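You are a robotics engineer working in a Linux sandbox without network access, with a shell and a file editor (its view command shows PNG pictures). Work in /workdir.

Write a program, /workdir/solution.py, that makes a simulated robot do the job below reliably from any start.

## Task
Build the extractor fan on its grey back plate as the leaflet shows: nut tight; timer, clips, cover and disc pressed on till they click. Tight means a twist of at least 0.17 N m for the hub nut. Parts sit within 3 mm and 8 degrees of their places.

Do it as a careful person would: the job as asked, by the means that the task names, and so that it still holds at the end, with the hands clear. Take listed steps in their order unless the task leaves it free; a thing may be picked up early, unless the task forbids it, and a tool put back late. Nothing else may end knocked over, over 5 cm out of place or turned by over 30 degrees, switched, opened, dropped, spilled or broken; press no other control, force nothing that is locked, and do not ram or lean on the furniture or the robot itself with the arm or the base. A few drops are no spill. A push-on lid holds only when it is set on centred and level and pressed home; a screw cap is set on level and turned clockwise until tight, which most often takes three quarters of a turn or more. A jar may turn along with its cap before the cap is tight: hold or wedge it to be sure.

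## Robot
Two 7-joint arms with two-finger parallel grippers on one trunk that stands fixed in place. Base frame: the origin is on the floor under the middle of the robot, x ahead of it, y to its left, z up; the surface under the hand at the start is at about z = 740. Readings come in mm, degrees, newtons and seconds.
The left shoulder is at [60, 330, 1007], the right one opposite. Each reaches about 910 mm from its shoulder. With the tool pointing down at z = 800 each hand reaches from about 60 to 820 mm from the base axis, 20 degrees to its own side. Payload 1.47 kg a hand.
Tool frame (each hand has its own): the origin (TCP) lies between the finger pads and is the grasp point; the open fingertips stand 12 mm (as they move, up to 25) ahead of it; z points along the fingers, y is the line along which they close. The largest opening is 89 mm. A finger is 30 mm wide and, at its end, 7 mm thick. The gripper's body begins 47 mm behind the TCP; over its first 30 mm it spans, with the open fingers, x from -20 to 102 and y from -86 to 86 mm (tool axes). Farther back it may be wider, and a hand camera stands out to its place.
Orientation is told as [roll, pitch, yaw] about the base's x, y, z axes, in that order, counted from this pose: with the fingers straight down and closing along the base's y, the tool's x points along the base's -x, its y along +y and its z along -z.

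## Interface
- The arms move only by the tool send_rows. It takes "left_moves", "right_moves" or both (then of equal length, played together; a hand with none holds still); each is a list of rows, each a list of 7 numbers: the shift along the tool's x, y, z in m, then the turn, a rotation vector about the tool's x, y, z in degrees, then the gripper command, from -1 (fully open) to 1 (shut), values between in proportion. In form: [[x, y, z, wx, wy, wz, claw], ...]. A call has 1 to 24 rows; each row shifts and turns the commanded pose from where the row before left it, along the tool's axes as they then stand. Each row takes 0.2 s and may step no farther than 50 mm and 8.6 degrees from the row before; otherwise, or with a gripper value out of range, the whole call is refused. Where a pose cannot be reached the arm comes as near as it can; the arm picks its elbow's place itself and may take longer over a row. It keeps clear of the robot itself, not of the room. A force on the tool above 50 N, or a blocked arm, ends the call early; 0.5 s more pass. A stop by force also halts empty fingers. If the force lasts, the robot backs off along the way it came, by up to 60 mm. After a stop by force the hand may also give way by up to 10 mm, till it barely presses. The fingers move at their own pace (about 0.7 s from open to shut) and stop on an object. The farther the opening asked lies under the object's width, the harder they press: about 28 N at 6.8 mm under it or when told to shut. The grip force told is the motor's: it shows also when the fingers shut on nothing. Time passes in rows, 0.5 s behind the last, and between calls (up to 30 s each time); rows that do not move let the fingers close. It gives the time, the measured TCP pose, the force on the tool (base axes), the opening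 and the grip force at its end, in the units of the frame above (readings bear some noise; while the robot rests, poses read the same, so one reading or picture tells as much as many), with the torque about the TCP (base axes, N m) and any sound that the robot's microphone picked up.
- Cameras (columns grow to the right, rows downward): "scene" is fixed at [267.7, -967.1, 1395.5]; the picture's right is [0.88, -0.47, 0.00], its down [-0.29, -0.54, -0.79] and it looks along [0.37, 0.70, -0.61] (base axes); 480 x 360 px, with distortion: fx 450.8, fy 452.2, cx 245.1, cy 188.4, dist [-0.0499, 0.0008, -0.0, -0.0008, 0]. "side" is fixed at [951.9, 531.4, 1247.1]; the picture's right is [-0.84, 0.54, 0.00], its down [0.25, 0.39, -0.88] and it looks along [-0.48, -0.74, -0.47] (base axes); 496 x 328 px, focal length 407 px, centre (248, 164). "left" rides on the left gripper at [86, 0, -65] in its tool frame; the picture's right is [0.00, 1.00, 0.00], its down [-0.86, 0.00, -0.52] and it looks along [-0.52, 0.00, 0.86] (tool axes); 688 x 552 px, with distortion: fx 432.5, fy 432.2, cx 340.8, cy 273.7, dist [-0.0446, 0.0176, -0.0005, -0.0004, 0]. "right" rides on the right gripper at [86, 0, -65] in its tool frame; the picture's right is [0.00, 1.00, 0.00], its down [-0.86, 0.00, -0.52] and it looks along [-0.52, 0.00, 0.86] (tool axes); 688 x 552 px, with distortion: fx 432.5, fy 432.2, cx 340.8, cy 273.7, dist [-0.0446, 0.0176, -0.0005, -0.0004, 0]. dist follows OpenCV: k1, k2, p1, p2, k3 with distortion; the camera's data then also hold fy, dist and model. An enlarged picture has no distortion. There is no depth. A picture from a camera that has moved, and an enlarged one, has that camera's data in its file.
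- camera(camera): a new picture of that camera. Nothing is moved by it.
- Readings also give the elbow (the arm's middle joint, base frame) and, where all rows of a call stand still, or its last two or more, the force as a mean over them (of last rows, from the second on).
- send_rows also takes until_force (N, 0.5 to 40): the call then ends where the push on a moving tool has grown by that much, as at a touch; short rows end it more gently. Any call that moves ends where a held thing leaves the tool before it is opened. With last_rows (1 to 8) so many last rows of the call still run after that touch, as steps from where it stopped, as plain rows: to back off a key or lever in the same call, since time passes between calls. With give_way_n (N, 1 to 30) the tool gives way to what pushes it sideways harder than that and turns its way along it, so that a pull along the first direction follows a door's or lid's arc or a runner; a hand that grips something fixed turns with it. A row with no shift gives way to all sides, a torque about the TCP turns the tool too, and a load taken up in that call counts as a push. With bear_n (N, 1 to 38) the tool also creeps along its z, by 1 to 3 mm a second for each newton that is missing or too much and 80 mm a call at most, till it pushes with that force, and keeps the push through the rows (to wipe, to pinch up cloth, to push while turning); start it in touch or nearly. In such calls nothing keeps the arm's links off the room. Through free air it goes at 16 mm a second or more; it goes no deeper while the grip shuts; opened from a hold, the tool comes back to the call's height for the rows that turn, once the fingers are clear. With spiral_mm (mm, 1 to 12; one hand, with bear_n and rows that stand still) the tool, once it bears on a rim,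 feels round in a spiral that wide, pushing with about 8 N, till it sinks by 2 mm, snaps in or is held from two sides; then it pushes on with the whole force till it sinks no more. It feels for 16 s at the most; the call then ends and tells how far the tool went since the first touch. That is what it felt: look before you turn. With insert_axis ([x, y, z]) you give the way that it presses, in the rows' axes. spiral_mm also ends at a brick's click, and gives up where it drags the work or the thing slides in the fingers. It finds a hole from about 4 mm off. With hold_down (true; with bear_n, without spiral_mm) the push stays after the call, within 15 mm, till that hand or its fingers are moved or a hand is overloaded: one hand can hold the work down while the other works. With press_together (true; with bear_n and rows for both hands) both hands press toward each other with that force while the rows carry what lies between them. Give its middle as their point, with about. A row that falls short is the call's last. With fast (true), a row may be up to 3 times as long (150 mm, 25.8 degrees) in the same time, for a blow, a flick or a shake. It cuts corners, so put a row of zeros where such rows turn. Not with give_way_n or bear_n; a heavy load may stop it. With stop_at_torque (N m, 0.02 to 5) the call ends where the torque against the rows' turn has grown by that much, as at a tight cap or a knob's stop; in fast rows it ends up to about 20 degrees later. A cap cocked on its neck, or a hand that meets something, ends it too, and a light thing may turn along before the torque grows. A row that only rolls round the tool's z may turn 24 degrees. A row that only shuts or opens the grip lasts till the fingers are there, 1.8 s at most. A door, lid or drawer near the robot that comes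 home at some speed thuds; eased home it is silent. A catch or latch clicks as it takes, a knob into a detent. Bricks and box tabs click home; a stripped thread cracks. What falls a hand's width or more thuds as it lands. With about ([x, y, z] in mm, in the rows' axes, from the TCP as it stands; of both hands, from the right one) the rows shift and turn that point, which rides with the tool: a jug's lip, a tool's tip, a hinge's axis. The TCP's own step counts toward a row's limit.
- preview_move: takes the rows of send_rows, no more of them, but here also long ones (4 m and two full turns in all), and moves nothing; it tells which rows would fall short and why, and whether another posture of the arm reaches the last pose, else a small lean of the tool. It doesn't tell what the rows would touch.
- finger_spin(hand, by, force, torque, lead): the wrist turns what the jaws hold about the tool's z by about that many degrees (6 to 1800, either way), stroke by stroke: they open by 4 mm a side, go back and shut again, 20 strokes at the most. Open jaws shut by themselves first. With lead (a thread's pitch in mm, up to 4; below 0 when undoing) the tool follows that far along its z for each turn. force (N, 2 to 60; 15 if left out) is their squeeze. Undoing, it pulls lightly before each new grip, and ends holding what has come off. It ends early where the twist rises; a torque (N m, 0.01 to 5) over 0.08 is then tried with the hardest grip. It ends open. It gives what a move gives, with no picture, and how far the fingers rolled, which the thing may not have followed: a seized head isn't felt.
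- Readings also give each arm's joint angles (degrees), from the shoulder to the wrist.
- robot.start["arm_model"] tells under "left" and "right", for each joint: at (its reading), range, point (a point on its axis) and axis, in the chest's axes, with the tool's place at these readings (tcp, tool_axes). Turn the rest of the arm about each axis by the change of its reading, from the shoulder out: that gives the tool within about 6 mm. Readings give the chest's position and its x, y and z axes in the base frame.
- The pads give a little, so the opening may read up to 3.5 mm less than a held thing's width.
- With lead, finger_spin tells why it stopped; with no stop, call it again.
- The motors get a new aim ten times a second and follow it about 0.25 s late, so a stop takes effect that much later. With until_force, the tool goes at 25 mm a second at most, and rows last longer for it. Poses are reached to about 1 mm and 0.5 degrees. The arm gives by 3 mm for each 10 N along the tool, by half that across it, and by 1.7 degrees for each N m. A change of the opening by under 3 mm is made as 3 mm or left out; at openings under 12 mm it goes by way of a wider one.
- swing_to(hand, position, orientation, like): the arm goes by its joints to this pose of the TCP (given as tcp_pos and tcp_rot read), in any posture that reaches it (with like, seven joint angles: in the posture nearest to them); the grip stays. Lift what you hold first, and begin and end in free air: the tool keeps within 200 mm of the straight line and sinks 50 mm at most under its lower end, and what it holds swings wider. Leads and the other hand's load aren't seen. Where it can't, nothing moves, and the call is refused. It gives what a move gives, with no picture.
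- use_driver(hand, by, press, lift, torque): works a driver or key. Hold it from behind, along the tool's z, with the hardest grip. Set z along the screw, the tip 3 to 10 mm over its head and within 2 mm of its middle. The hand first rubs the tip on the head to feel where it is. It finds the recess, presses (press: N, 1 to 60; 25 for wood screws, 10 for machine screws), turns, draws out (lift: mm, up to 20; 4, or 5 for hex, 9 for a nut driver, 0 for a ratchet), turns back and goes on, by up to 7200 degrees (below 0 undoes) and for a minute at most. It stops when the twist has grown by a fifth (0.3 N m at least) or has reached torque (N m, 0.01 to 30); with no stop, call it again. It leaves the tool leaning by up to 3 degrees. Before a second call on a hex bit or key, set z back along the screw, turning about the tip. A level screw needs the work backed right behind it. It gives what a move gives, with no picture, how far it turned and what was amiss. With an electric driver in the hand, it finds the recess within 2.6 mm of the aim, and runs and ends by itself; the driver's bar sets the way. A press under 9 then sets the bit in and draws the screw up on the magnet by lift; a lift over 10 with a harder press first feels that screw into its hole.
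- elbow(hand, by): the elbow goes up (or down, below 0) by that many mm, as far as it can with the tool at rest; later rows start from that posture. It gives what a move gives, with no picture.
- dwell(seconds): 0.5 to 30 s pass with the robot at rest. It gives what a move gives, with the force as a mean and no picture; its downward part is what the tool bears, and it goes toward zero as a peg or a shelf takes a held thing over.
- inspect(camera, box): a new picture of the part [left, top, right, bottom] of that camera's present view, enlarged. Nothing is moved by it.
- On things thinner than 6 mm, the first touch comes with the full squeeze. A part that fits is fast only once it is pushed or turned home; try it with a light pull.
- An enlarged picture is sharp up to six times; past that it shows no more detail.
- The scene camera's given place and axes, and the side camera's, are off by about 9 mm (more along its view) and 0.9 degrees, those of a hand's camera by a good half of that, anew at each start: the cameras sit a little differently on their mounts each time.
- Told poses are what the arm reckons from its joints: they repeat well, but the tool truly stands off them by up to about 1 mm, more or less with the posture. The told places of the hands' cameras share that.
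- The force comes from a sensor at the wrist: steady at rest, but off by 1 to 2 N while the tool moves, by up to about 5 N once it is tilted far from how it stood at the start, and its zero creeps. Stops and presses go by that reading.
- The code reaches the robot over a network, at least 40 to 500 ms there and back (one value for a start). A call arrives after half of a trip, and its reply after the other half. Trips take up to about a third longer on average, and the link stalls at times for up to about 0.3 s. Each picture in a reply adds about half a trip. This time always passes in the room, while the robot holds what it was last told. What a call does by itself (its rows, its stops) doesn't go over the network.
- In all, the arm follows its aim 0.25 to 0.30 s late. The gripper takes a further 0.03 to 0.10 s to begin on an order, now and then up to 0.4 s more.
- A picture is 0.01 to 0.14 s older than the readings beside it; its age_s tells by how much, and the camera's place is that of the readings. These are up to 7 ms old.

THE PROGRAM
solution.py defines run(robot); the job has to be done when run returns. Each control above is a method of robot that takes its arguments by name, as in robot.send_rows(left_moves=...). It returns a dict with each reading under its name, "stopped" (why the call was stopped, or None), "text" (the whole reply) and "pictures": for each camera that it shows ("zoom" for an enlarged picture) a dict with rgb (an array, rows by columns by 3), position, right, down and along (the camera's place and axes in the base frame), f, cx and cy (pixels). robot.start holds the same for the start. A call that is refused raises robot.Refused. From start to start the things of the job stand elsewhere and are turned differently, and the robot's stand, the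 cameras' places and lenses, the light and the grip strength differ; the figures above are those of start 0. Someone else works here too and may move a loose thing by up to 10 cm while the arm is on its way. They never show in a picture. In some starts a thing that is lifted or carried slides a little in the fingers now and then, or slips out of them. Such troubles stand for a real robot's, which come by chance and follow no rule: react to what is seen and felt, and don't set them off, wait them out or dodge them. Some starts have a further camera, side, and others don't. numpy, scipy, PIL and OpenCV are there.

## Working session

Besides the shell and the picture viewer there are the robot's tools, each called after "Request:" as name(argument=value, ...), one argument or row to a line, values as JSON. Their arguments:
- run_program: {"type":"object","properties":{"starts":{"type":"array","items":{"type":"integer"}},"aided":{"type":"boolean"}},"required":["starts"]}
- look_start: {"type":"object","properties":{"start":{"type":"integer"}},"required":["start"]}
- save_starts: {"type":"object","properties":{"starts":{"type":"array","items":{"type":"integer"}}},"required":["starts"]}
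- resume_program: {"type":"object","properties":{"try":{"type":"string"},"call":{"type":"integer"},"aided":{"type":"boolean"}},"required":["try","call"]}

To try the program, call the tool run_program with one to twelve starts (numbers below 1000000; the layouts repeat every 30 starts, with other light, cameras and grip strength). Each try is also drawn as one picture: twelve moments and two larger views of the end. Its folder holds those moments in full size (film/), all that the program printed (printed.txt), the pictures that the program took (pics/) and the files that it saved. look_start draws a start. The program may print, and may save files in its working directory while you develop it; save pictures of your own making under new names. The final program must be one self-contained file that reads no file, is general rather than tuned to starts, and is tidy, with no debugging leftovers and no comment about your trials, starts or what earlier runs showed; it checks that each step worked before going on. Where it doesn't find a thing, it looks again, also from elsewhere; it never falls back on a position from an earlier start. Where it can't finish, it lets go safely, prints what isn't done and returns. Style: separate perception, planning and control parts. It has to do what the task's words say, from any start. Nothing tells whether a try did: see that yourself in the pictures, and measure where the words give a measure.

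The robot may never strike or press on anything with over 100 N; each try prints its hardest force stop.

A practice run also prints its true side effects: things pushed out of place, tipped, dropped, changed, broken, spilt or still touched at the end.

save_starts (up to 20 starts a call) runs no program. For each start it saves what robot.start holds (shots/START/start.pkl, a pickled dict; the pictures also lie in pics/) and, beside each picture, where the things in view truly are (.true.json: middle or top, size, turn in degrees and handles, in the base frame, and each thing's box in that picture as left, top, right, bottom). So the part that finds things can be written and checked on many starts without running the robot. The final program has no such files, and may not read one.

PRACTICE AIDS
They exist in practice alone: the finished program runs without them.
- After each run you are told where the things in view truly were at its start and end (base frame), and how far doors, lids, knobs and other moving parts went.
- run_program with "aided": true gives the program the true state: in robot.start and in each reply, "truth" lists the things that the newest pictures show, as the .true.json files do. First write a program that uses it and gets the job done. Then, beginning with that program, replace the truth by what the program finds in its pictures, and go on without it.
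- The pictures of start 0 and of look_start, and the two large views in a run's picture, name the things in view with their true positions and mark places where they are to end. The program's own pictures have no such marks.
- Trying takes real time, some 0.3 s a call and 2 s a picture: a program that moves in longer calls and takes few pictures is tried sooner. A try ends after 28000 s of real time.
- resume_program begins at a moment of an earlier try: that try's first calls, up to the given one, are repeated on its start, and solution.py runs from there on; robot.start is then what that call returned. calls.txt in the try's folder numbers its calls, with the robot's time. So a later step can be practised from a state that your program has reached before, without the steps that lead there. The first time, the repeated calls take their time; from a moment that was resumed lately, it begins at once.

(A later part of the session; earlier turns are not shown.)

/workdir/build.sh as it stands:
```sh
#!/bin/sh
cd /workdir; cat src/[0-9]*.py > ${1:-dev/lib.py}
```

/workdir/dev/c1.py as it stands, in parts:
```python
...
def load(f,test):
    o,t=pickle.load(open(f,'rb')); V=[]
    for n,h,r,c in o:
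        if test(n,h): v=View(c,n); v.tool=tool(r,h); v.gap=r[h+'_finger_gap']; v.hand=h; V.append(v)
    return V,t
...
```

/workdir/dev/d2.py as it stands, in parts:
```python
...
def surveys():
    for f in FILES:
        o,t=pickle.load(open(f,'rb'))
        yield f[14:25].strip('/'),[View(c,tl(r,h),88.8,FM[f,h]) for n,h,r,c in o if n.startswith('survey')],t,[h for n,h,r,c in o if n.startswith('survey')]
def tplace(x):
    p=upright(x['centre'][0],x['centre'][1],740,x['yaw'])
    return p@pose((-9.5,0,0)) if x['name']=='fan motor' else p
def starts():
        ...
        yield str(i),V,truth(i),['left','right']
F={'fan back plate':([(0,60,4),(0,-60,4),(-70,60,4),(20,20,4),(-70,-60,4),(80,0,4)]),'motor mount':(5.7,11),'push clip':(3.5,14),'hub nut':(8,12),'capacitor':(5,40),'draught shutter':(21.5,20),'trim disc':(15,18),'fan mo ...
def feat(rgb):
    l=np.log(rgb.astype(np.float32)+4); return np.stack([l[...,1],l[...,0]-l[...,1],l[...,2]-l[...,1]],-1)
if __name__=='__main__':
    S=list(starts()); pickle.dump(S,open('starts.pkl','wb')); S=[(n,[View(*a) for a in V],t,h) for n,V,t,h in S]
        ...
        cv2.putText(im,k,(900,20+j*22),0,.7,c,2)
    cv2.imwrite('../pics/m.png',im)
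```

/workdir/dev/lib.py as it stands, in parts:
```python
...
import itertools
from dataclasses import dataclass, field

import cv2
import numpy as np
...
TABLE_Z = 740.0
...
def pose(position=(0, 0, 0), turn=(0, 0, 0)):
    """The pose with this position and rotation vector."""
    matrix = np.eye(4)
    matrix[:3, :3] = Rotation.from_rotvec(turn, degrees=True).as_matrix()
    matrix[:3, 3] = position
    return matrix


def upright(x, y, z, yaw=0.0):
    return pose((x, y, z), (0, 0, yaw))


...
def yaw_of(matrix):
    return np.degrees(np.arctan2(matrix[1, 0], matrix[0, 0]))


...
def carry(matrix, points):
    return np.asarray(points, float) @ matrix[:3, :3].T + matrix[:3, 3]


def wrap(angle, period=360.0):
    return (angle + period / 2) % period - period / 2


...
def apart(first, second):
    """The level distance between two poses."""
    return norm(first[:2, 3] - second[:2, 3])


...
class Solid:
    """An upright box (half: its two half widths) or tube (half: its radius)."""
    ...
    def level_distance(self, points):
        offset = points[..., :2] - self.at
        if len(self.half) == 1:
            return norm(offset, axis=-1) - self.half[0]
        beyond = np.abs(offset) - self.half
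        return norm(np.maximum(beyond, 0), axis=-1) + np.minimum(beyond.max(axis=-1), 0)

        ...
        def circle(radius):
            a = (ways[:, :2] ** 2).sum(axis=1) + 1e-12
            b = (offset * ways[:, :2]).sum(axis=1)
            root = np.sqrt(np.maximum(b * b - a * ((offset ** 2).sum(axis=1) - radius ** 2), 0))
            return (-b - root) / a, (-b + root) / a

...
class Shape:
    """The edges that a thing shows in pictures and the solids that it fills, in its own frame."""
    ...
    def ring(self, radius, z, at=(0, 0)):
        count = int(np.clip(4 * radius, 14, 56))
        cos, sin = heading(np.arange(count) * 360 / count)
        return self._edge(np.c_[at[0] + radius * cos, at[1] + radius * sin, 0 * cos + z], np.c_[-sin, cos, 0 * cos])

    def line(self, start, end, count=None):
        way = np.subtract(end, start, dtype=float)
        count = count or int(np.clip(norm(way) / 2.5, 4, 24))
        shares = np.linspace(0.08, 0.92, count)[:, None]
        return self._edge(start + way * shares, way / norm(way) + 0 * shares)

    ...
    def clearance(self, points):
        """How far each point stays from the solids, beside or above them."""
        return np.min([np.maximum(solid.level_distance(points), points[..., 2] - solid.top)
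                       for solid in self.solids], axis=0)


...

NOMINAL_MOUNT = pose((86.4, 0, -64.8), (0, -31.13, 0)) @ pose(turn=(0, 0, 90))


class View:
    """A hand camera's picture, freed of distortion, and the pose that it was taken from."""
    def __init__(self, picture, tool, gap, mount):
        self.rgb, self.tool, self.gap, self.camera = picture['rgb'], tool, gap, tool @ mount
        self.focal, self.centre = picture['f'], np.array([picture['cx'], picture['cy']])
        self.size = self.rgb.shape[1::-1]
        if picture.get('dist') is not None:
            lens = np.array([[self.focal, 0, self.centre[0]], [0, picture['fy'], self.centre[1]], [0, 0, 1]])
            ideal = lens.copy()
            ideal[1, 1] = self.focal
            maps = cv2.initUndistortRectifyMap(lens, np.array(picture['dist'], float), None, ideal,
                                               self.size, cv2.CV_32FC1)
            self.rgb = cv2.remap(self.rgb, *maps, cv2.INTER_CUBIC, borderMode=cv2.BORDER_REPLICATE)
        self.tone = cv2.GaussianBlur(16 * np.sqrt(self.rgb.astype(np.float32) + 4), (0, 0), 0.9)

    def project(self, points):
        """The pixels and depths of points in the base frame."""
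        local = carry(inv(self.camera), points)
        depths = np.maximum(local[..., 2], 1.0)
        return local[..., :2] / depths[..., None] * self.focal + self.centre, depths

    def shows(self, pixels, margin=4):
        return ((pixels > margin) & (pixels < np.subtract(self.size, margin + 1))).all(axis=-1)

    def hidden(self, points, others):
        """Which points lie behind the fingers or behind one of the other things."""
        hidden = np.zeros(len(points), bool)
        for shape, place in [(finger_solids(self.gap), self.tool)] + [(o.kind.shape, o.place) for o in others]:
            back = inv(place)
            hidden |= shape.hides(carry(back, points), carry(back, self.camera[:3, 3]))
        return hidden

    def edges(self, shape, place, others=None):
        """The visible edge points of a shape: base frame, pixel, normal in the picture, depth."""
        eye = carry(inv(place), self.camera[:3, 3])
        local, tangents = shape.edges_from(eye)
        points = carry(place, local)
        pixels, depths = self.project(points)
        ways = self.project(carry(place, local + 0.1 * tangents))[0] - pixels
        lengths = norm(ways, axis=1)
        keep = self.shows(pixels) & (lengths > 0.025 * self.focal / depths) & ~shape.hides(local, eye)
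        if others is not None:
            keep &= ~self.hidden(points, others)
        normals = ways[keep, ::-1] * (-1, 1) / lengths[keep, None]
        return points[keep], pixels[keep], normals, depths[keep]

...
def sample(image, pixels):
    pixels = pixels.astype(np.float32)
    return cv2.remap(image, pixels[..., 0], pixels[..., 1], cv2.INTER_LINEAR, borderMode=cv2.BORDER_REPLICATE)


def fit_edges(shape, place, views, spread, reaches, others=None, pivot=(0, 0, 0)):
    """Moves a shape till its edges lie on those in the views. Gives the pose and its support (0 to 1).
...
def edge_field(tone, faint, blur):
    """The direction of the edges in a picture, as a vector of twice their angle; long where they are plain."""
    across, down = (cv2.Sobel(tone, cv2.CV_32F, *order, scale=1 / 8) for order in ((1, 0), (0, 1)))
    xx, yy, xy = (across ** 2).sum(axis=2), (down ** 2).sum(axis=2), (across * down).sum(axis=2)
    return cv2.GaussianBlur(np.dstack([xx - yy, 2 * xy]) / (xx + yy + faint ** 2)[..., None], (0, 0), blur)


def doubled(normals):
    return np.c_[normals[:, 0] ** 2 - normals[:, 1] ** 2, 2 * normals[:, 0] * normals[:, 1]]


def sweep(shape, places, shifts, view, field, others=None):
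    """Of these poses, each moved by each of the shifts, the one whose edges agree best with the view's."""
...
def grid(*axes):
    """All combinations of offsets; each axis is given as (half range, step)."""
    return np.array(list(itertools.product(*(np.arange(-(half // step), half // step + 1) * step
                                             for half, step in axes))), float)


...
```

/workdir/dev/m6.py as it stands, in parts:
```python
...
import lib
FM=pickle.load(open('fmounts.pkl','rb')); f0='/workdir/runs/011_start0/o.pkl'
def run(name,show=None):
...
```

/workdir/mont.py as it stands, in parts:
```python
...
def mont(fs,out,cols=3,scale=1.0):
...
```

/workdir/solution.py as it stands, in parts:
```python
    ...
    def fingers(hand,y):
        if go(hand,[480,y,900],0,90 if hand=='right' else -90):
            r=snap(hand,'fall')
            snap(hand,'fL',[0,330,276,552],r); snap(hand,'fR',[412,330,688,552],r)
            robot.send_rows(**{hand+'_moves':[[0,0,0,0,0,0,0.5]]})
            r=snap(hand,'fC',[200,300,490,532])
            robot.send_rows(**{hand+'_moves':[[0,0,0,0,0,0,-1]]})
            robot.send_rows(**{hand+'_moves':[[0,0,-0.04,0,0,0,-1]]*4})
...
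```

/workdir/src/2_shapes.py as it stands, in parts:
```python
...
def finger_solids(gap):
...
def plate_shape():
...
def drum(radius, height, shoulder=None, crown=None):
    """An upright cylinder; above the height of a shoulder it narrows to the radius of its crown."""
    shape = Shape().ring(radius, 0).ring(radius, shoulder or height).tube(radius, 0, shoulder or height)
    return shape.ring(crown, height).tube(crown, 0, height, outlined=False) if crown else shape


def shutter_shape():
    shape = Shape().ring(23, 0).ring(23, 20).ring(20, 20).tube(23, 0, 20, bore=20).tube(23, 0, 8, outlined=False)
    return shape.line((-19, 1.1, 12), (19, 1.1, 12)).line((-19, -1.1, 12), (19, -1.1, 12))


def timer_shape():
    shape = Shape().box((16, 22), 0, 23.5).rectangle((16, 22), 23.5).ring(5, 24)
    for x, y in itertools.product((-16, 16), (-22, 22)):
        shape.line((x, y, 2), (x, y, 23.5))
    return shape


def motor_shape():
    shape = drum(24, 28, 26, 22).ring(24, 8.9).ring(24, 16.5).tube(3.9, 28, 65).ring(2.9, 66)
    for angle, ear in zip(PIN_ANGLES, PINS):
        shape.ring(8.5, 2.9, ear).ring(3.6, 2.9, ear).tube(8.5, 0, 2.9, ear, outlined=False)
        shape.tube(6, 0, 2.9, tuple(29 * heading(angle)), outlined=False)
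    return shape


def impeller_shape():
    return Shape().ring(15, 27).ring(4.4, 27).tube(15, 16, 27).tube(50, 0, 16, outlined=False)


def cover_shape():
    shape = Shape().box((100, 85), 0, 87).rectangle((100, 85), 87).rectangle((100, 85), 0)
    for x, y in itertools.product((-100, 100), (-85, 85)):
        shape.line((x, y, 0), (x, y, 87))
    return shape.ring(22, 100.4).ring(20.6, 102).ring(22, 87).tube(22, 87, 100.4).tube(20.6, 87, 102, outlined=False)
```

View /workdir/pics/m.png

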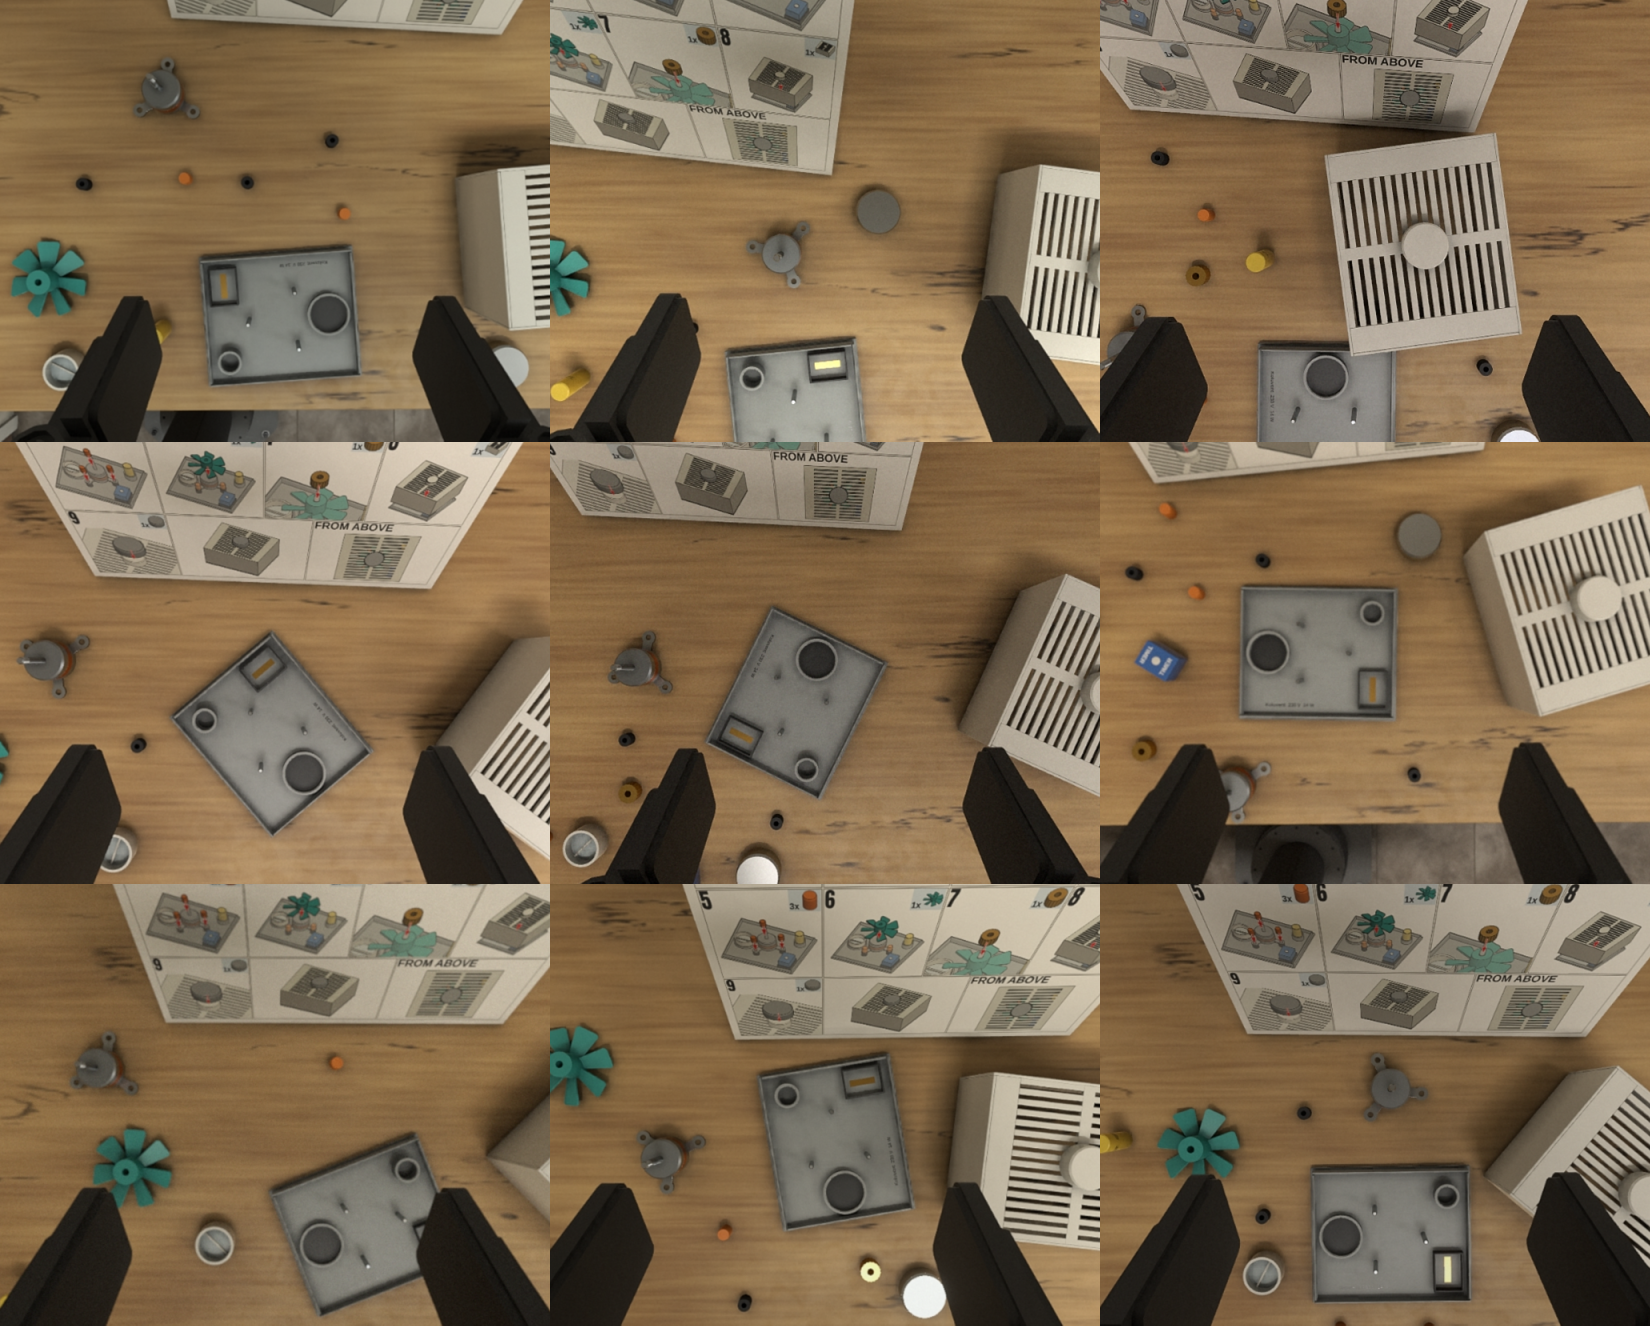

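```bash
cd /workdir/src; python3 - <<'E'
s=open('2_shapes.py').read()
s+='''def leaflet_shape():
    """A board that leans back from its foot, which lies along the x axis."""
    shape = Shape().line((-210, 0, 2), (210, 0, 2), 48)
    for x in (-210, 210):
        shape.line((x, 0, 2), (x, 110, 155))
    for step in range(1, 14):
        depth = 193 * (14 - step) / 13
        shape.box((210, depth / 2), 0, 265 * step / 13, (0, 200 - depth / 2))
    return shape


# A colour runs from its matt to its glossy hue, and over a range of brightness. Hues are the logarithms
# of red and of blue over green, the brightness is that of green; all are counted from the table's wood.
WOOD = ((0.0, 0.0), (0.0, 0.0), (-1.0, 0.4))
GREY = ((-0.26, 0.40), (-0.17, 0.27), (-0.7, 1.0))
BLACK = ((-0.22, 0.38), (-0.06, 0.14), (-2.2, -0.65))
ORANGE = ((0.35, -0.48), (0.15, 0.06), (-0.9, 0.5))
YELLOW = ((-0.04, -0.70), (-0.12, -0.16), (-0.3, 0.7))
BRASS = ((0.11, -0.55), (-0.12, -0.22), (-1.0, 0.9))
BLUE = ((-0.66, 0.86), (-0.36, 0.60), (-1.0, 0.3))
TEAL = ((-1.12, 0.32), (-0.60, 0.30), (-0.9, 0.6))


@dataclass(eq=False)
class Kind:
    """What is known of one kind of thing beforehand."""
    name: str
    shape: Shape
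    colour: tuple
    face: Solid              # the coloured face that shows from above
    count: int = 1
    period: float = 0.0      # it looks the same after a turn by this much; 0 for a round thing

    @property
    def size(self):
        return norm(self.face.half)

    def yaws(self, step):
        return np.arange(0, self.period, step) if self.period else [0.0]


def face(half, z, bore=0.0):
    return Solid((0, 0), half, z, z, bore)


PLATE = Kind('back plate', plate_shape(), GREY, face((100, 85), 9), period=360)
COVER = Kind('cover', cover_shape(), GREY, face((100, 85), 87), period=180)
LEAFLET = Kind('leaflet', leaflet_shape(), GREY, Solid((0, 25), (210, 25), 4, 4), period=360)
CAPACITOR = Kind('capacitor', drum(11, 40, 39, 10), YELLOW, face((10.5,), 40))
TIMER = Kind('timer', timer_shape(), BLUE, face((16, 22), 24, 5), period=180)
SHUTTER = Kind('shutter', shutter_shape(), GREY, face((23,), 20), period=180)
MOUNT = Kind('mount', drum(8, 11).ring(3.4, 11), BLACK, face((8,), 11), count=3)
MOTOR = Kind('motor', motor_shape(), GREY, face((23,), 27), period=120)
CLIP = Kind('clip', drum(7.5, 14, 12, 6.8), ORANGE, face((7,), 13), count=3)
IMPELLER = Kind('impeller', impeller_shape(), TEAL, face((15,), 27, 4.4))
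NUT = Kind('nut', drum(12.3, 12).ring(4.2, 12), BRASS, face((12,), 12, 4.2))
DISC = Kind('disc', drum(28, 18, 15, 26), GREY, face((27,), 17))
KINDS = (PLATE, COVER, LEAFLET, CAPACITOR, TIMER, SHUTTER, MOUNT, MOTOR, CLIP, IMPELLER, NUT, DISC)


@dataclass(eq=False)
class Thing:
    kind: Kind
    place: np.ndarray
    score: float = 1.0


'''
open('2_shapes.py','w').write(s)
s=open('3_percept.py').read()
s=s.replace('''        self.tone = cv2.GaussianBlur(16 * np.sqrt(self.rgb.astype(np.float32) + 4), (0, 0), 0.9)
''','''        self.tone = cv2.GaussianBlur(16 * np.sqrt(self.rgb.astype(np.float32) + 4), (0, 0), 0.9)

    @cached_property
    def tints(self):
        """The hue and the brightness of each pixel, counted from the table's wood."""
        red, green, blue = np.moveaxis(2 * np.log(self.tone / 16), 2, 0)
        tints = np.dstack([red - green, blue - green, green])
        wood = np.array([0.26, -0.43, 4.7])
        woody = tints[(abs(tints - wood) < (0.16, 0.15, 0.9)).all(axis=2)]
        return (tints - (np.median(woody, axis=0) if len(woody) > 5000 else wood)).astype(np.float32)

    @cached_property
    def field(self):
        return edge_field(self.tone, 3.5, 1.2)

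    @cached_property
    def unmasked(self):
        """1 where the picture shows the room, 0 where it shows the fingers."""
        mask = np.ones(self.size[::-1], np.float32)
        for box in finger_solids(self.gap).solids:
            corners = list(itertools.product(*((box.at[k] - box.half[k], box.at[k] + box.half[k]) for k in (0, 1)),
                                             (box.bottom, box.top)))
            hull = cv2.convexHull(self.project(carry(self.tool, corners))[0].astype(np.int32))
            cv2.fillConvexPoly(mask, hull, 0)
        return cv2.erode(mask, np.ones((7, 7)), borderValue=0)

    def plane_map(self, corner, z, step):
        """The homography from a level plane, in steps from a corner, to the picture."""
        plane = np.array([[step, 0, corner[0]], [0, step, corner[1]], [0, 0, z], [0, 0, 1]])
        lens = np.array([[self.focal, 0, self.centre[0]], [0, self.focal, self.centre[1]], [0, 0, 1]])
        return lens @ (inv(self.camera) @ plane)[:3]
''')
s+='''def likeness(tints, colour):
    """How well each tint matches a colour, from 0 to 1."""
    matt, glossy, (dark, bright) = map(np.float32, colour)
    way = glossy - matt
    share = np.clip((tints[..., :2] - matt) @ way / max(way @ way, 1e-6), 0, 1)
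    miss = (((tints[..., :2] - matt - share[..., None] * way) / np.float32((0.07, 0.11))) ** 2).sum(axis=-1)
    return np.exp(-miss - ((tints[..., 2] - np.clip(tints[..., 2], dark, bright)) / 0.15) ** 2)


def top_view(views, kind, z, region, step):
    """The edges and the kind's colour in a level plane, as a mean over all views that show each spot."""
    corner, size = region[0], tuple(((np.subtract(region[1], region[0])) / step).astype(int) + 1)
    sums = np.zeros(size[::-1] + (4,), np.float32)
    for view in views:
        homography = view.plane_map(corner, z, step)
        columns, rows = np.meshgrid(*map(np.arange, size), sparse=True)
        depths = homography[2, 0] * columns + homography[2, 1] * rows + homography[2, 2]
        shrink = step * view.focal / max(view.camera[2, 3] - z, 50) / 1.3

        def lay(image):
            if shrink > 1.2:
                image = cv2.GaussianBlur(image, (0, 0), 0.45 * shrink)
            return cv2.warpPerspective(image, homography, size, flags=cv2.INTER_LINEAR | cv2.WARP_INVERSE_MAP)

        seen = cv2.erode(lay(view.unmasked), np.ones((3, 3))) * ((depths > 20) & (depths < 750))
        if seen.any():
            layers = [edge_field(lay(view.tone), 4, 1.0), lay(likeness(view.tints, kind.colour)), np.ones_like(seen)]
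            sums += np.dstack(layers) * seen[..., None]
    return sums[..., :3] / np.maximum(sums[..., 3:], 1)


def face_template(kind, yaw, step):
    """What top_view is correlated with: the face's edges, and its colour against the rim round it."""
    rim = 4 + kind.size / 8
    reach = int((kind.size + 2 * rim + norm(kind.face.at)) / step) + 1
    spots = np.stack(np.meshgrid(*[np.arange(-reach, reach + 1) * step] * 2), axis=-1)
    turn = upright(0, 0, 0, yaw)[:2, :2]
    distances = kind.face.level_distance(spots @ turn)
    within, around = distances < 0, (distances > rim / 3) & (distances < 2 * rim)
    template = np.zeros(distances.shape + (3,), np.float32)
    template[..., 2] = within / within.sum() - 0.6 * around / around.sum()
    level = (abs(kind.shape.points[:, 2] - kind.face.top) < 5.5) & (kind.shape.tangents[:, 2] == 0)
    columns, rows = (np.round(kind.shape.points[level, :2] @ turn.T / step).astype(int) + reach).T
    np.add.at(template[..., :2], (rows, columns), -doubled(kind.shape.tangents[level, :2] @ turn.T) / level.sum())
    return template


def proposals(views, kind, level, region, count):
    """The likeliest places in a region for things of a kind that stand upright at this level."""
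    step = 2.5 if kind.size > 60 else 1.5 if kind.size > 14 else 1.0
    margin = 1.3 * kind.size
    region = np.add(region, [[-margin], [margin]])
    plane = top_view(views, kind, level + kind.face.top, region, step)
    yaws = kind.yaws(np.degrees(2.2 * step / kind.size)) if len(kind.face.half) == 2 else [0.0]
    if kind is LEAFLET:
        yaws = np.arange(-120, -60, 1.5)
    scores, best_yaws = np.full(plane.shape[:2], -9.0), np.zeros(plane.shape[:2])
    for yaw in yaws:
        template = face_template(kind, yaw, step)
        score = sum(cv2.filter2D(plane[..., k], -1, template[..., k], borderType=cv2.BORDER_CONSTANT)
                    for k in range(3))
        best_yaws[score > scores] = yaw
        scores = np.maximum(scores, score)
    border = int(margin / step)
    scores = np.pad(scores[border:-border, border:-border], border, constant_values=-9)
    places = []
    while len(places) < count and scores.max() > 0.25:
        row, column = np.unravel_index(scores.argmax(), scores.shape)
        places.append(upright(*(region[0] + step * np.array([column, row])), level, best_yaws[row, column]))
        cv2.circle(scores, (int(column), int(row)), int(min(kind.size + 6, 40) / step), -9, -1)
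    return places


def face_colour(view, kind, place, others=()):
    """How well the picture has the kind's colour where its face would be; None if that is out of sight."""
    spots = grid(*[(kind.size, kind.size / 5)] * 2) + kind.face.at
    spots = spots[(kind.face.level_distance(spots) < -1) & (norm(spots - kind.face.at, axis=1) >= kind.face.bore)]
    points = carry(place, np.c_[spots, np.full(len(spots), kind.face.top)])
    pixels = view.project(points)[0]
    pixels = pixels[view.shows(pixels) & ~view.hidden(points, others)]
    if len(pixels) < 0.3 * len(points):
        return None
    return likeness(sample(view.tints, pixels[:, None]), kind.colour).mean()


def examine(views, kind, place, others, span=5):
    """Fits a kind near a place. Its score tells how well edges and colour agree."""
    views = [view for view in views if face_colour(view, kind, place, others) is not None]
    if not views:
        return Thing(kind, place, 0.0)
    best = max(views, key=lambda view: len(view.edges(kind.shape, place, others)[0])
               / np.sqrt(norm(view.camera[:3, 3] - place[:3, 3])))
    if len(kind.face.half) == 1:
        turns = kind.yaws(4)
    else:
        turns = np.arange(-2, 3) * np.degrees(1.5 / kind.size)
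        turns = np.r_[turns, turns + 180] if kind is PLATE else turns
    place = sweep(kind.shape, [place @ upright(0, 0, 0, turn) for turn in turns], grid((span, 1), (span, 1), (0, 1)),
                  best, best.field, others)
    place, support = fit_edges(kind.shape, place, views, (3, 3, 0.4, 0, 0, 3 if kind.period else 0),
                               (2.5, 1.5, 1.0), others)
    colour = max(face_colour(view, kind, place, others) or 0.0 for view in views)
    return Thing(kind, place, support * min(1.0, colour / 0.55))


def overlap(first, second):
    """Whether the middle of either thing lies within the other."""
    return any(a.kind.shape.clearance(carry(inv(a.place), b.place[:3, 3] + (0, 0, 1))) < 0
               for a, b in ((first, second), (second, first)))


def find_things(views, wanted, region, known, level=TABLE_Z):
    """Finds the wanted things (kind: number) in a region, besides the known ones. Large things go first."""
    found = []
    for large in (True, False):
        others = known + found
        candidates = [examine(views, kind, place, others)
                      for kind, number in wanted.items() if (kind.size > 60) == large
                      for place in proposals(views, kind, level, region, number + 3)]
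        for thing in sorted(candidates, key=lambda candidate: -candidate.score):
            if (thing.score > LEAST_SCORE and sum(other.kind is thing.kind for other in found) < wanted[thing.kind]
                    and not any(overlap(thing, other) for other in known + found)):
                found.append(thing)
    return found


'''
s=s.replace("NOMINAL_MOUNT = pose((86.4, 0, -64.8), (0, -31.13, 0)) @ pose(turn=(0, 0, 90))\n","NOMINAL_MOUNT = pose((86.4, 0, -64.8), (0, -31.13, 0)) @ pose(turn=(0, 0, 90))\nLEAST_SCORE = 0.3\n")
open('3_percept.py','w').write(s)
s=open('1_geometry.py').read()
s=s.replace("from dataclasses import dataclass, field\n","from dataclasses import dataclass\nfrom functools import cached_property\n")
open('1_geometry.py','w').write(s)
E
cd ..; ./build.sh; cd dev; cat > d3.py <<'E'
from d2 import *
import lib
NAME={'fan back plate':PLATE,'motor mount':MOUNT,'push clip':CLIP,'hub nut':NUT,'capacitor':CAPACITOR,'draught shutter':SHUTTER,'trim disc':DISC,'fan motor':MOTOR,'impeller':IMPELLER,'timer module':TIMER,'grille cover':COVER}
def overlay(v,things,others=()):
    im=v.rgb[...,::-1].copy()
    for t in things:
        for u in v.edges(t.kind.shape,t.place,[o for o in others if o is not t])[1]: cv2.circle(im,(int(u[0]*16),int(u[1]*16)),14,(0,255,0),-1,cv2.LINE_AA,4)
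    return im
if __name__=='__main__':
  ex=lib.examine; log=[]
  def ex2(*a,**k): t=ex(*a,**k); log.append(t); return t
  lib.examine=ex2; ims=[]
  for name,V,t,H in surveys():
    t0=time.time(); log.clear(); found=find_things(V,{k:k.count for k in KINDS},[(170,-760),(930,520)],[])
    s=''
    for th in found:
        c=[x for x in t if NAME.get(x['name']) is th.kind]
        if not c: s+=f' {th.kind.name}{th.place[:2,3].round()}{yaw_of(th.place):.0f}:{th.score:.2f}'; continue
        x=min(c,key=lambda x:apart(tplace(x),th.place)); e=apart(tplace(x),th.place); a=wrap(yaw_of(th.place)-x['yaw'],th.kind.period) if th.kind.period else 0
        s+=f' {th.kind.name[:4]}:{th.score:.2f}'+(f'!{e:.1f}' if e>2 else '')+(f'!a{a:.0f}' if abs(a)>3 else '')
    bad=sorted([(round(float(c.score),2),c.kind.name) for c in log if c not in found and not any(overlap(c,f) and f.kind is c.kind for f in found)])[-4:]
    print(name,len(found),f'{time.time()-t0:.0f}s',s,bad); ims.append(overlay(V[6],found,found))
  mont(ims[1:4],'../pics/m.png',3,.9)
E
python3 d3.py
```

```text
011_start0 16 32s  cove:0.72 back:0.56 leaflet[ 867. -264.]-94:0.54 nut:0.79 time:0.70 shut:0.69 impe:0.68 moun:0.67 moun:0.66 clip:0.59 clip:0.57 capa:0.56 clip:0.51 disc:0.51!2.4 moun:0.49 moto:0.45 [(0.37, 'mount'), (0.47, 'leaflet'), (0.49, 'leaflet'), (0.54, 'leaflet')]
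011_start1 16 31s  cove:0.77 leaflet[698. -29.]-96:0.67 back:0.62 time:0.81 moun:0.77 impe:0.77!2.1 nut:0.75 moun:0.75 shut:0.73 moun:0.73 clip:0.69 clip:0.67 clip:0.63 disc:0.60 capa:0.60 moto:0.53 [(0.39, 'motor'), (0.53, 'leaflet'), (0.54, 'leaflet'), (0.55, 'leaflet')]
012_start10 16 30s  cove:0.61 back:0.59 leaflet[ 742. -141.]-94:0.58 moun:0.88 time:0.84 impe:0.80 shut:0.67 disc:0.65 clip:0.65 clip:0.56 moun:0.56 nut:0.52 moun:0.50!2.2 moto:0.50!2.2 capa:0.47 clip:0.39 [(0.3, 'mount'), (0.46, 'leaflet'), (0.51, 'leaflet'), (0.58, 'leaflet')]
012_start12 16 32s  leaflet[ 718. -225.]-92:0.72 cove:0.66 back:0.57 time:0.81 impe:0.76 moun:0.74 moun:0.72 clip:0.70 moun:0.62 nut:0.60 capa:0.59 disc:0.57 clip:0.55 shut:0.50 clip:0.48 moto:0.47 [(0.33, 'disc'), (0.59, 'leaflet'), (0.62, 'leaflet'), (0.64, 'leaflet')]
012_start18 16 32s  cove:0.71 back:0.54 leaflet[ 814. -110.]-94:0.50 time:0.80 impe:0.79!2.6 clip:0.75 moun:0.70 clip:0.69 clip:0.69 capa:0.62 shut:0.61 moun:0.58 nut:0.57 moun:0.57 moto:0.50 disc:0.44 [(0.41, 'leaflet'), (0.44, 'leaflet'), (0.48, 'leaflet'), (0.52, 'mount')]
012_start27 16 31s  leaflet[ 875. -165.]-84:0.79 cove:0.66!2.5 back:0.53 impe:0.77 time:0.71 shut:0.70 clip:0.67 capa:0.66 moun:0.63 nut:0.62 moun:0.57 moun:0.56!2.2 clip:0.51!2.1 moto:0.44!2.2 disc:0.44!2.5 clip:0.42!2.5 [(0.34, 'mount'), (0.59, 'leaflet'), (0.69, 'leaflet'), (0.77, 'leaflet')]
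012_start28 16 31s  leaflet[ 723. -307.]-90:0.73 cove:0.64 back:0.54 time:0.83 impe:0.70 moun:0.67!2.4 moun:0.65!2.0 nut:0.60 shut:0.59!2.0 clip:0.59!2.1 clip:0.59!2.2 moun:0.57 clip:0.56 capa:0.52 moto:0.50 disc:0.50!2.5 [(0.32, 'disc'), (0.6, 'leaflet'), (0.65, 'leaflet'), (0.69, 'leaflet')]
012_start3 16 31s  leaflet[ 700. -348.]-89:0.71 cove:0.64 back:0.53 time:0.74 moun:0.70 shut:0.67 nut:0.62 capa:0.60 moun:0.59 disc:0.58 impe:0.57 moun:0.57 clip:0.57 clip:0.55 clip:0.54 moto:0.48 [(0.43, 'mount'), (0.56, 'leaflet'), (0.61, 'leaflet'), (0.65, 'leaflet')]
012_start6 16 31s  cove:0.68 leaflet[ 700. -282.]-91:0.65 back:0.62 time:0.89 nut:0.78 moun:0.69 moun:0.67 impe:0.67 moun:0.66 clip:0.65 clip:0.64 shut:0.64 clip:0.63 capa:0.61 disc:0.61 moto:0.55 [(0.36, 'disc'), (0.51, 'leaflet'), (0.56, 'leaflet'), (0.6, 'leaflet')]
```

View /workdir/pics/m.png

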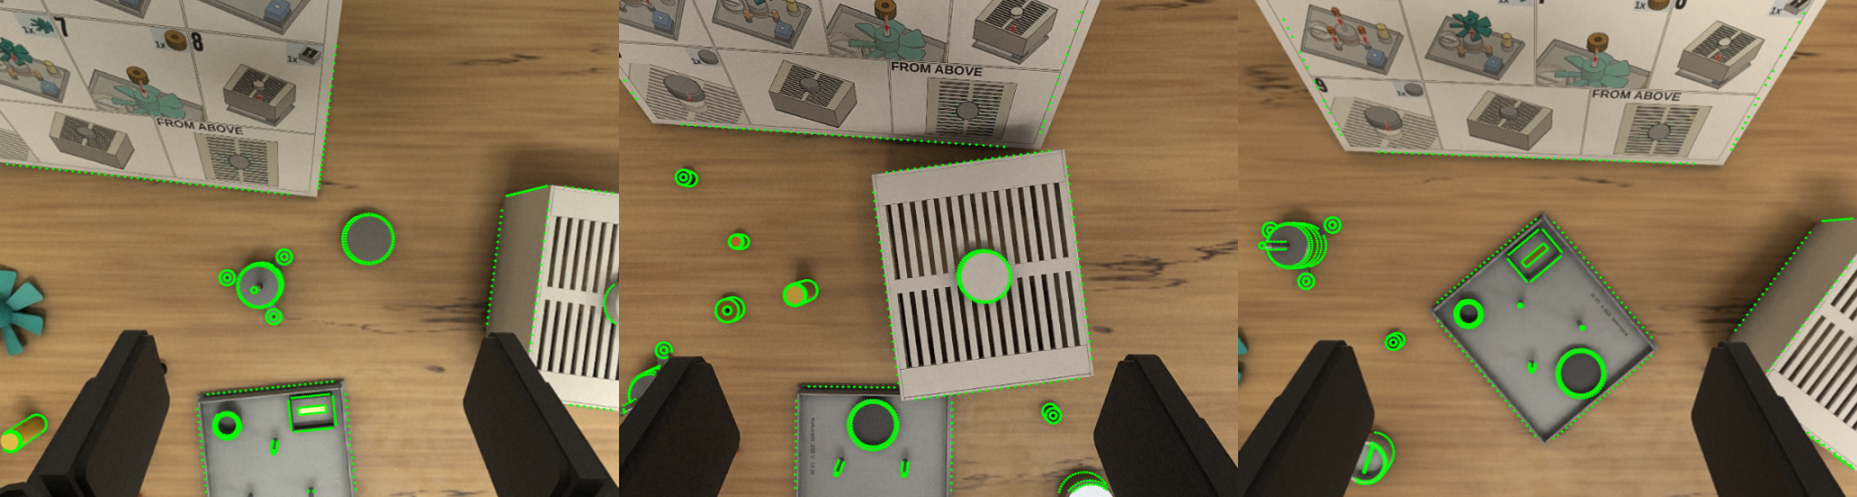

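```bash
cd /workdir/dev; cat > /tmp/a.py <<'E'
import sys; sys.path.insert(0,'/workdir/dev')
from d3 import *
import lib
P={'011_start1':(698,-29,-96),'012_start12':(718,-225,-92),'012_start6':(700,-282,-91),'012_start3':(700,-348,-89)}
ims=[]
for name,V,t,H in surveys():
    if name in P:
        r=[]
        for lean in range(14,38,2):
            s=Shape().line((-210,0,2),(210,0,2),48)
            for x in(-210,210): s.line((x,0,2),(x,160*np.tan(np.radians(lean)),162))
            p,sup=fit_edges(s,upright(*P[name][:2],740,P[name][2]),V,(5,5,0,0,0,2),(6,4,2,1.5),[]); r.append((lean,round(float(sup),2)))
        print(name,r)
    known=[Thing(NAME[x['name']],tplace(x)) for x in t if x['name'] in('fan back plate','grille cover')]
    if name in('012_start18','012_start3','011_start1','011_start0'):
      for k in(MOUNT,MOTOR):
        for p in proposals(V,k,740,[(170,-760),(930,520)],6):
            th=examine(V,k,p,known)
            if th.score>.33 and min(apart(tplace(x),th.place) for x in t if NAME.get(x['name']) is k)>5:
                print(name,k.name,th.place[:3,3],th.score)
                for v in V:
                    u=v.project(th.place[:3,3])[0]
                    if v.shows(u,30): ims.append(cv2.resize(overlay(v,[th])[int(u[1])-30:int(u[1])+30,int(u[0])-30:int(u[0])+30],None,fx=3,fy=3))
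mont(ims,'/workdir/pics/m.png',8,1)
E
python3 /tmp/a.py
```

```text
011_start0 mount [ 317.   -760.41  740.  ] 0.36851298379518904
011_start1 [(14, 0.6), (16, 0.6), (18, 0.6), (20, 0.6), (22, 0.6), (24, 0.59), (26, 0.61), (28, 0.66), (30, 0.72), (32, 0.62), (34, 0.63), (36, 0.63)]
011_start1 mount [ 208.6  -187.09  740.01] 0.35129156034404385
011_start1 motor [ 298.88 -193.73  739.82] 0.38831425050400964
012_start12 [(14, 0.63), (16, 0.64), (18, 0.64), (20, 0.66), (22, 0.65), (24, 0.66), (26, 0.69), (28, 0.73), (30, 0.66), (32, 0.64), (34, 0.67), (36, 0.68)]
012_start18 mount [ 297.16 -723.07  739.99] 0.3550167844613382
012_start18 mount [ 307.98 -754.91  740.  ] 0.5228235045079892
012_start18 mount [ 174.94 -464.08  740.  ] 0.3457143510487341
012_start3 [(14, 0.66), (16, 0.66), (18, 0.65), (20, 0.66), (22, 0.64), (24, 0.64), (26, 0.63), (28, 0.69), (30, 0.73), (32, 0.66), (34, 0.71), (36, 0.68)]
012_start3 mount [ 629.85 -198.22  739.98] 0.375409924744332
012_start3 mount [196.07 224.09 740.  ] 0.43300421914997356
012_start6 [(14, 0.59), (16, 0.59), (18, 0.6), (20, 0.58), (22, 0.59), (24, 0.65), (26, 0.69), (28, 0.78), (30, 0.67), (32, 0.63), (34, 0.65), (36, 0.63)]
```

View /workdir/pics/m.png

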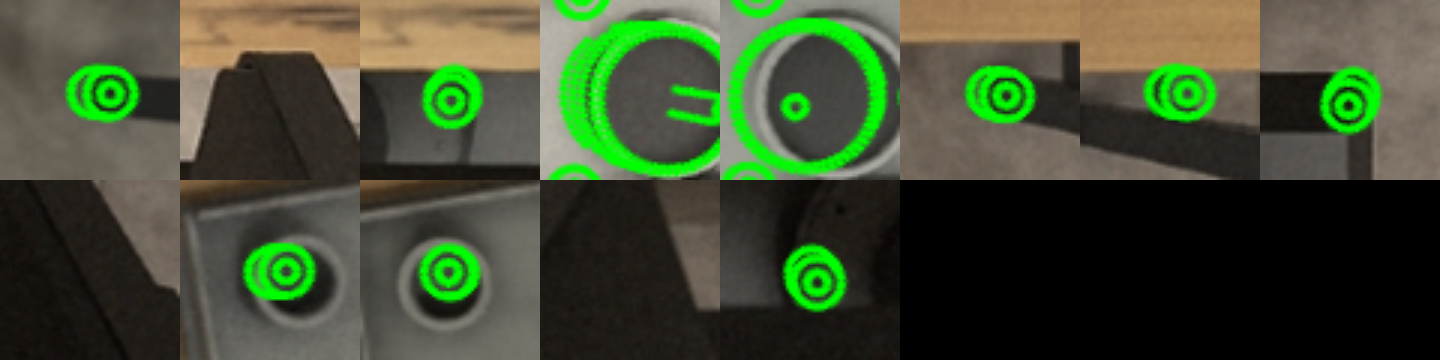

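```bash
cd /workdir/dev; cat > /tmp/a.py <<'E'
import sys; sys.path.insert(0,'/workdir/dev')
from d3 import *
D=pickle.load(open('/workdir/runs/010_start0/o.pkl','rb')); ims=[]
for n,h,r,c in D:
    if n in('g0','g1','g2'):
        v=View(c,tl(r,'left'),88.8,FM['/workdir/runs/011_start0/o.pkl','left']); T=tl(r,'right'); print(n,h,r['right_finger_gap'],carry(inv(T),v.camera[:3,3]))
        a,b=np.meshgrid(np.arange(-120,120,.4),np.arange(-200,40,.4))
        P=np.stack([a,0*a,b],-1) if n=='g0' else np.stack([0*a,a,b],-1)
        im=sample(v.rgb,v.project(carry(T,P))[0])[...,::-1].copy(); im=(np.sqrt(im/255)*255).astype(np.uint8)
        for k in range(-120,120,20): cv2.line(im,(int((k+120)/.4),0),(int((k+120)/.4),600),(0,200,0),1); cv2.putText(im,str(k),(int((k+120)/.4)+2,595),0,.4,(0,0,255),1)
        for k in range(-200,40,20): cv2.line(im,(0,int((k+200)/.4)),(600,int((k+200)/.4)),(0,200,0),1); cv2.putText(im,str(k),(2,int((k+200)/.4)+12),0,.4,(0,0,255),1)
        ims.append(im)
mont(ims,'/workdir/pics/m.png',3,1)
E
python3 /tmp/a.py
```

```text
g0 left 88.8 [  -0.5  -396.22   23.23]
g1 left 88.8 [-396.12    0.1    23.93]
g2 left 17.6 [-396.12    0.1    23.93]
```

View /workdir/pics/m.png

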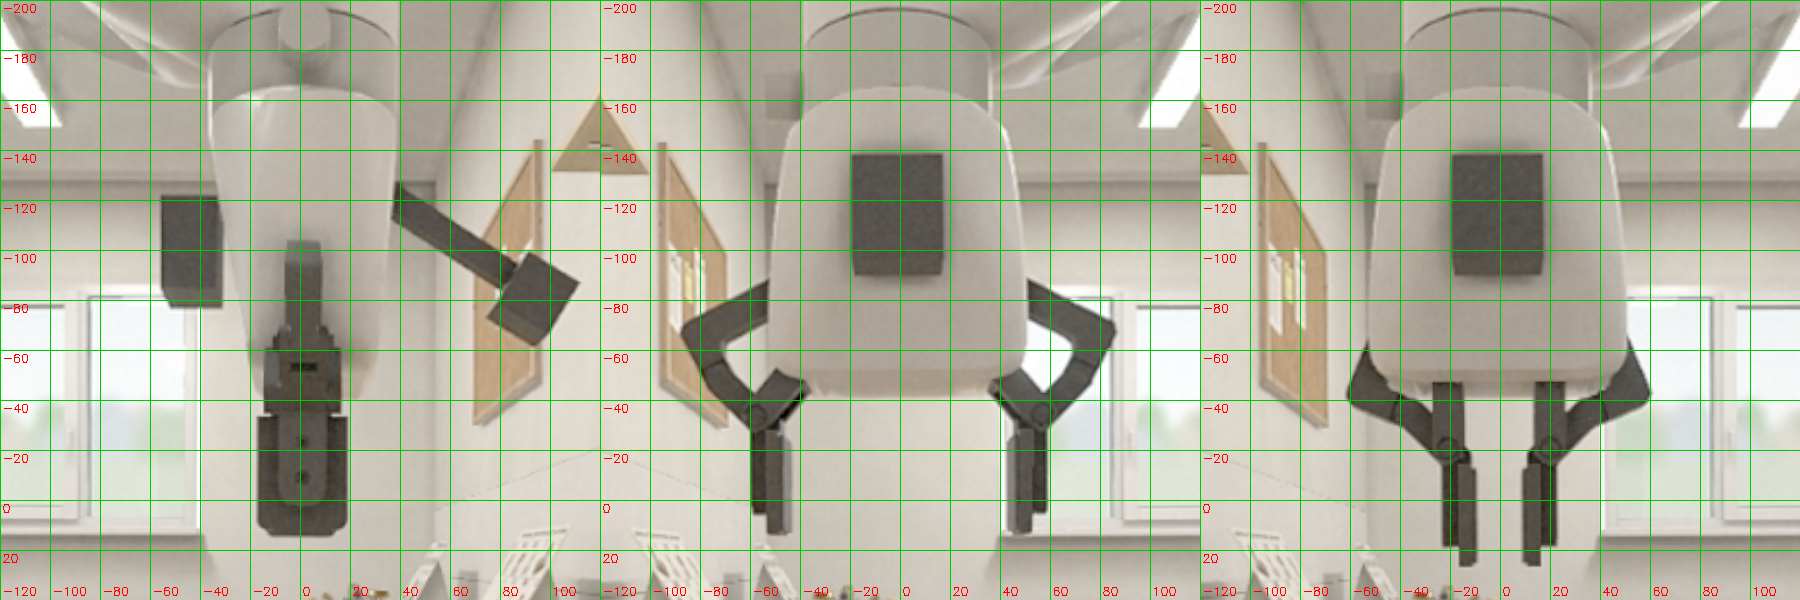

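```bash
cd /workdir/dev; cat > /tmp/a.py <<'E'
import sys; sys.path.insert(0,'/workdir/dev')
from d3 import *
D=pickle.load(open('/workdir/runs/007_start0/parts.pkl','rb')); ims=[]
V=[View(c['pictures']['zoom'],tl(r,h),88.8,FM['/workdir/runs/011_start0/o.pkl',h]) for n,h,pi,ya,r,c in D if n in('cover','boss')]
for v in V:
    p,s=fit_edges(COVER.shape,upright(591.5,-563.4,740,-85.55),[v],(2,2,1,.2,.2,.5),(2,1,.7,.5),[]); print(six(p),s,carry(inv(p),v.camera[:3,3]))
    a,b=np.meshgrid(np.arange(-110,110,.25),np.arange(-95,95,.25))
    im=sample(v.rgb,v.project(carry(p,np.stack([a,b,0*a+87],-1)))[0])[...,::-1].copy()
    g=im[:,:,1].astype(float); pr=g[:,540:600].mean(1); d=np.gradient(cv2.GaussianBlur(pr[:,None],(0,0),1)[:,0])
    print([round(float(b[i,0])*1,1)*1 for i in range(2,len(d)-2) if abs(d[i])>6 and abs(d[i])>=abs(d[i-2:i+3]).max()])
    for k in range(-100,101,20): cv2.line(im,(int((k+110)*4),0),(int((k+110)*4),760),(0,200,0),1)
    for k in range(-80,81,20): cv2.line(im,(0,int((k+95)*4)),(880,int((k+95)*4)),(0,200,0),1)
    ims.append(im)
mont([ims[0],ims[3]],'/workdir/pics/m.png',2,1)
E
python3 /tmp/a.py
```

```text
[ 591.1  -563.6   740.91   -0.2     0.13  -85.37] 0.6994417968461544 [ 93.81 -59.65 270.19]
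[-44.8, -40.5, -34.2, -30.0, -23.5, -19.5, -13.0, -9.0, -2.2, 1.2, 8.0, 11.5, 18.5, 22.0, 29.2, 32.5, 33.8, 39.8, 43.0, 44.2, 50.5, 53.5, 55.0, 61.0]
[ 590.77 -563.34  740.41   -0.43    0.04  -85.49] 0.6895461706138242 [  53.63 -175.72  191.15]
[-55.8, -53.8, -51.2, -45.0, -43.5, -40.8, -34.5, -33.0, -30.2, -23.8, -22.8, -19.8, -13.2, -12.0, -9.0, -2.5, 1.2, 7.8, 11.8, 18.2, 22.5, 29.0, 33.0, 39.8, 43.8, 50.5, 54.2, 61.0, 65.0, 71.8, 75.5, 85.0]
[ 591.06 -563.98  740.41   -0.35   -0.19  -85.43] 0.7079319987499797 [169.35 -72.72 191.57]
[-61.8, -55.2, -51.2, -44.8, -41.0, -34.2, -30.5, -23.5, -20.2, -13.0, -9.8, -8.5, -2.5, 0.2, 1.8, 7.8, 10.5, 12.2, 18.2, 21.0, 22.8, 29.0, 31.5, 33.2, 39.5, 41.8, 44.0, 50.2, 52.2, 54.5, 61.0, 62.5]
[ 591.   -563.88  740.54   -0.09    0.02  -85.56] 0.7824145445059648 [-162.14  -82.01  356.11]
[-85.0, -76.0, -72.0, -65.5, -61.5, -54.8, -51.0, -44.2, -40.2, -33.8, -29.8, -23.0, -19.2, -12.5, -8.8, -2.0, 1.5, 8.2, 12.0, 19.0, 22.5, 29.5, 33.0, 40.2, 43.5, 50.8, 54.0, 61.5, 64.5, 72.0, 75.5, 85.0]
[ 591.18 -564.19  740.12   -0.15   -0.04  -85.63] 0.8039212248782388 [182.43 -10.56 355.55]
[-85.0, -76.5, -72.0, -65.8, -61.5, -55.0, -50.8, -44.5, -40.2, -33.8, -29.5, -23.2, -19.0, -12.8, -8.5, -2.0, 1.8, 8.2, 12.5, 18.8, 23.0, 29.5, 33.5, 40.0, 44.0, 50.8, 54.5, 61.2, 65.5, 71.8, 76.2, 85.0]
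[ 591.52 -563.86  740.21    0.18   -0.15  -85.64] 0.7511018973134627 [-82.59 163.04 354.84]
[-84.8, -76.2, -72.0, -65.8, -61.2, -55.2, -50.5, -44.5, -40.0, -33.8, -31.8, -29.2, -23.2, -21.2, -18.8, -12.8, -8.0, -2.0, 2.2, 8.2, 9.8, 12.8, 18.8, 23.5, 29.5, 34.0, 40.0, 44.8, 50.8, 55.2, 61.2, 65.8, 72.0, 76.5, 84.8]
[ 591.94 -563.5   740.45    0.05   -0.1   -85.48] 0.7575523588592618 [-160.53 -241.79  250.86]
[-85.5, -76.2, -74.2, -72.0, -65.8, -63.8, -61.5, -55.2, -53.2, -51.0, -44.8, -42.8, -40.5, -34.0, -32.2, -30.0, -23.5, -21.5, -19.2, -13.0, -11.0, -8.8, -2.5, 1.2, 50.0, 54.0, 60.5, 64.5, 71.2, 75.2, 84.5]
```

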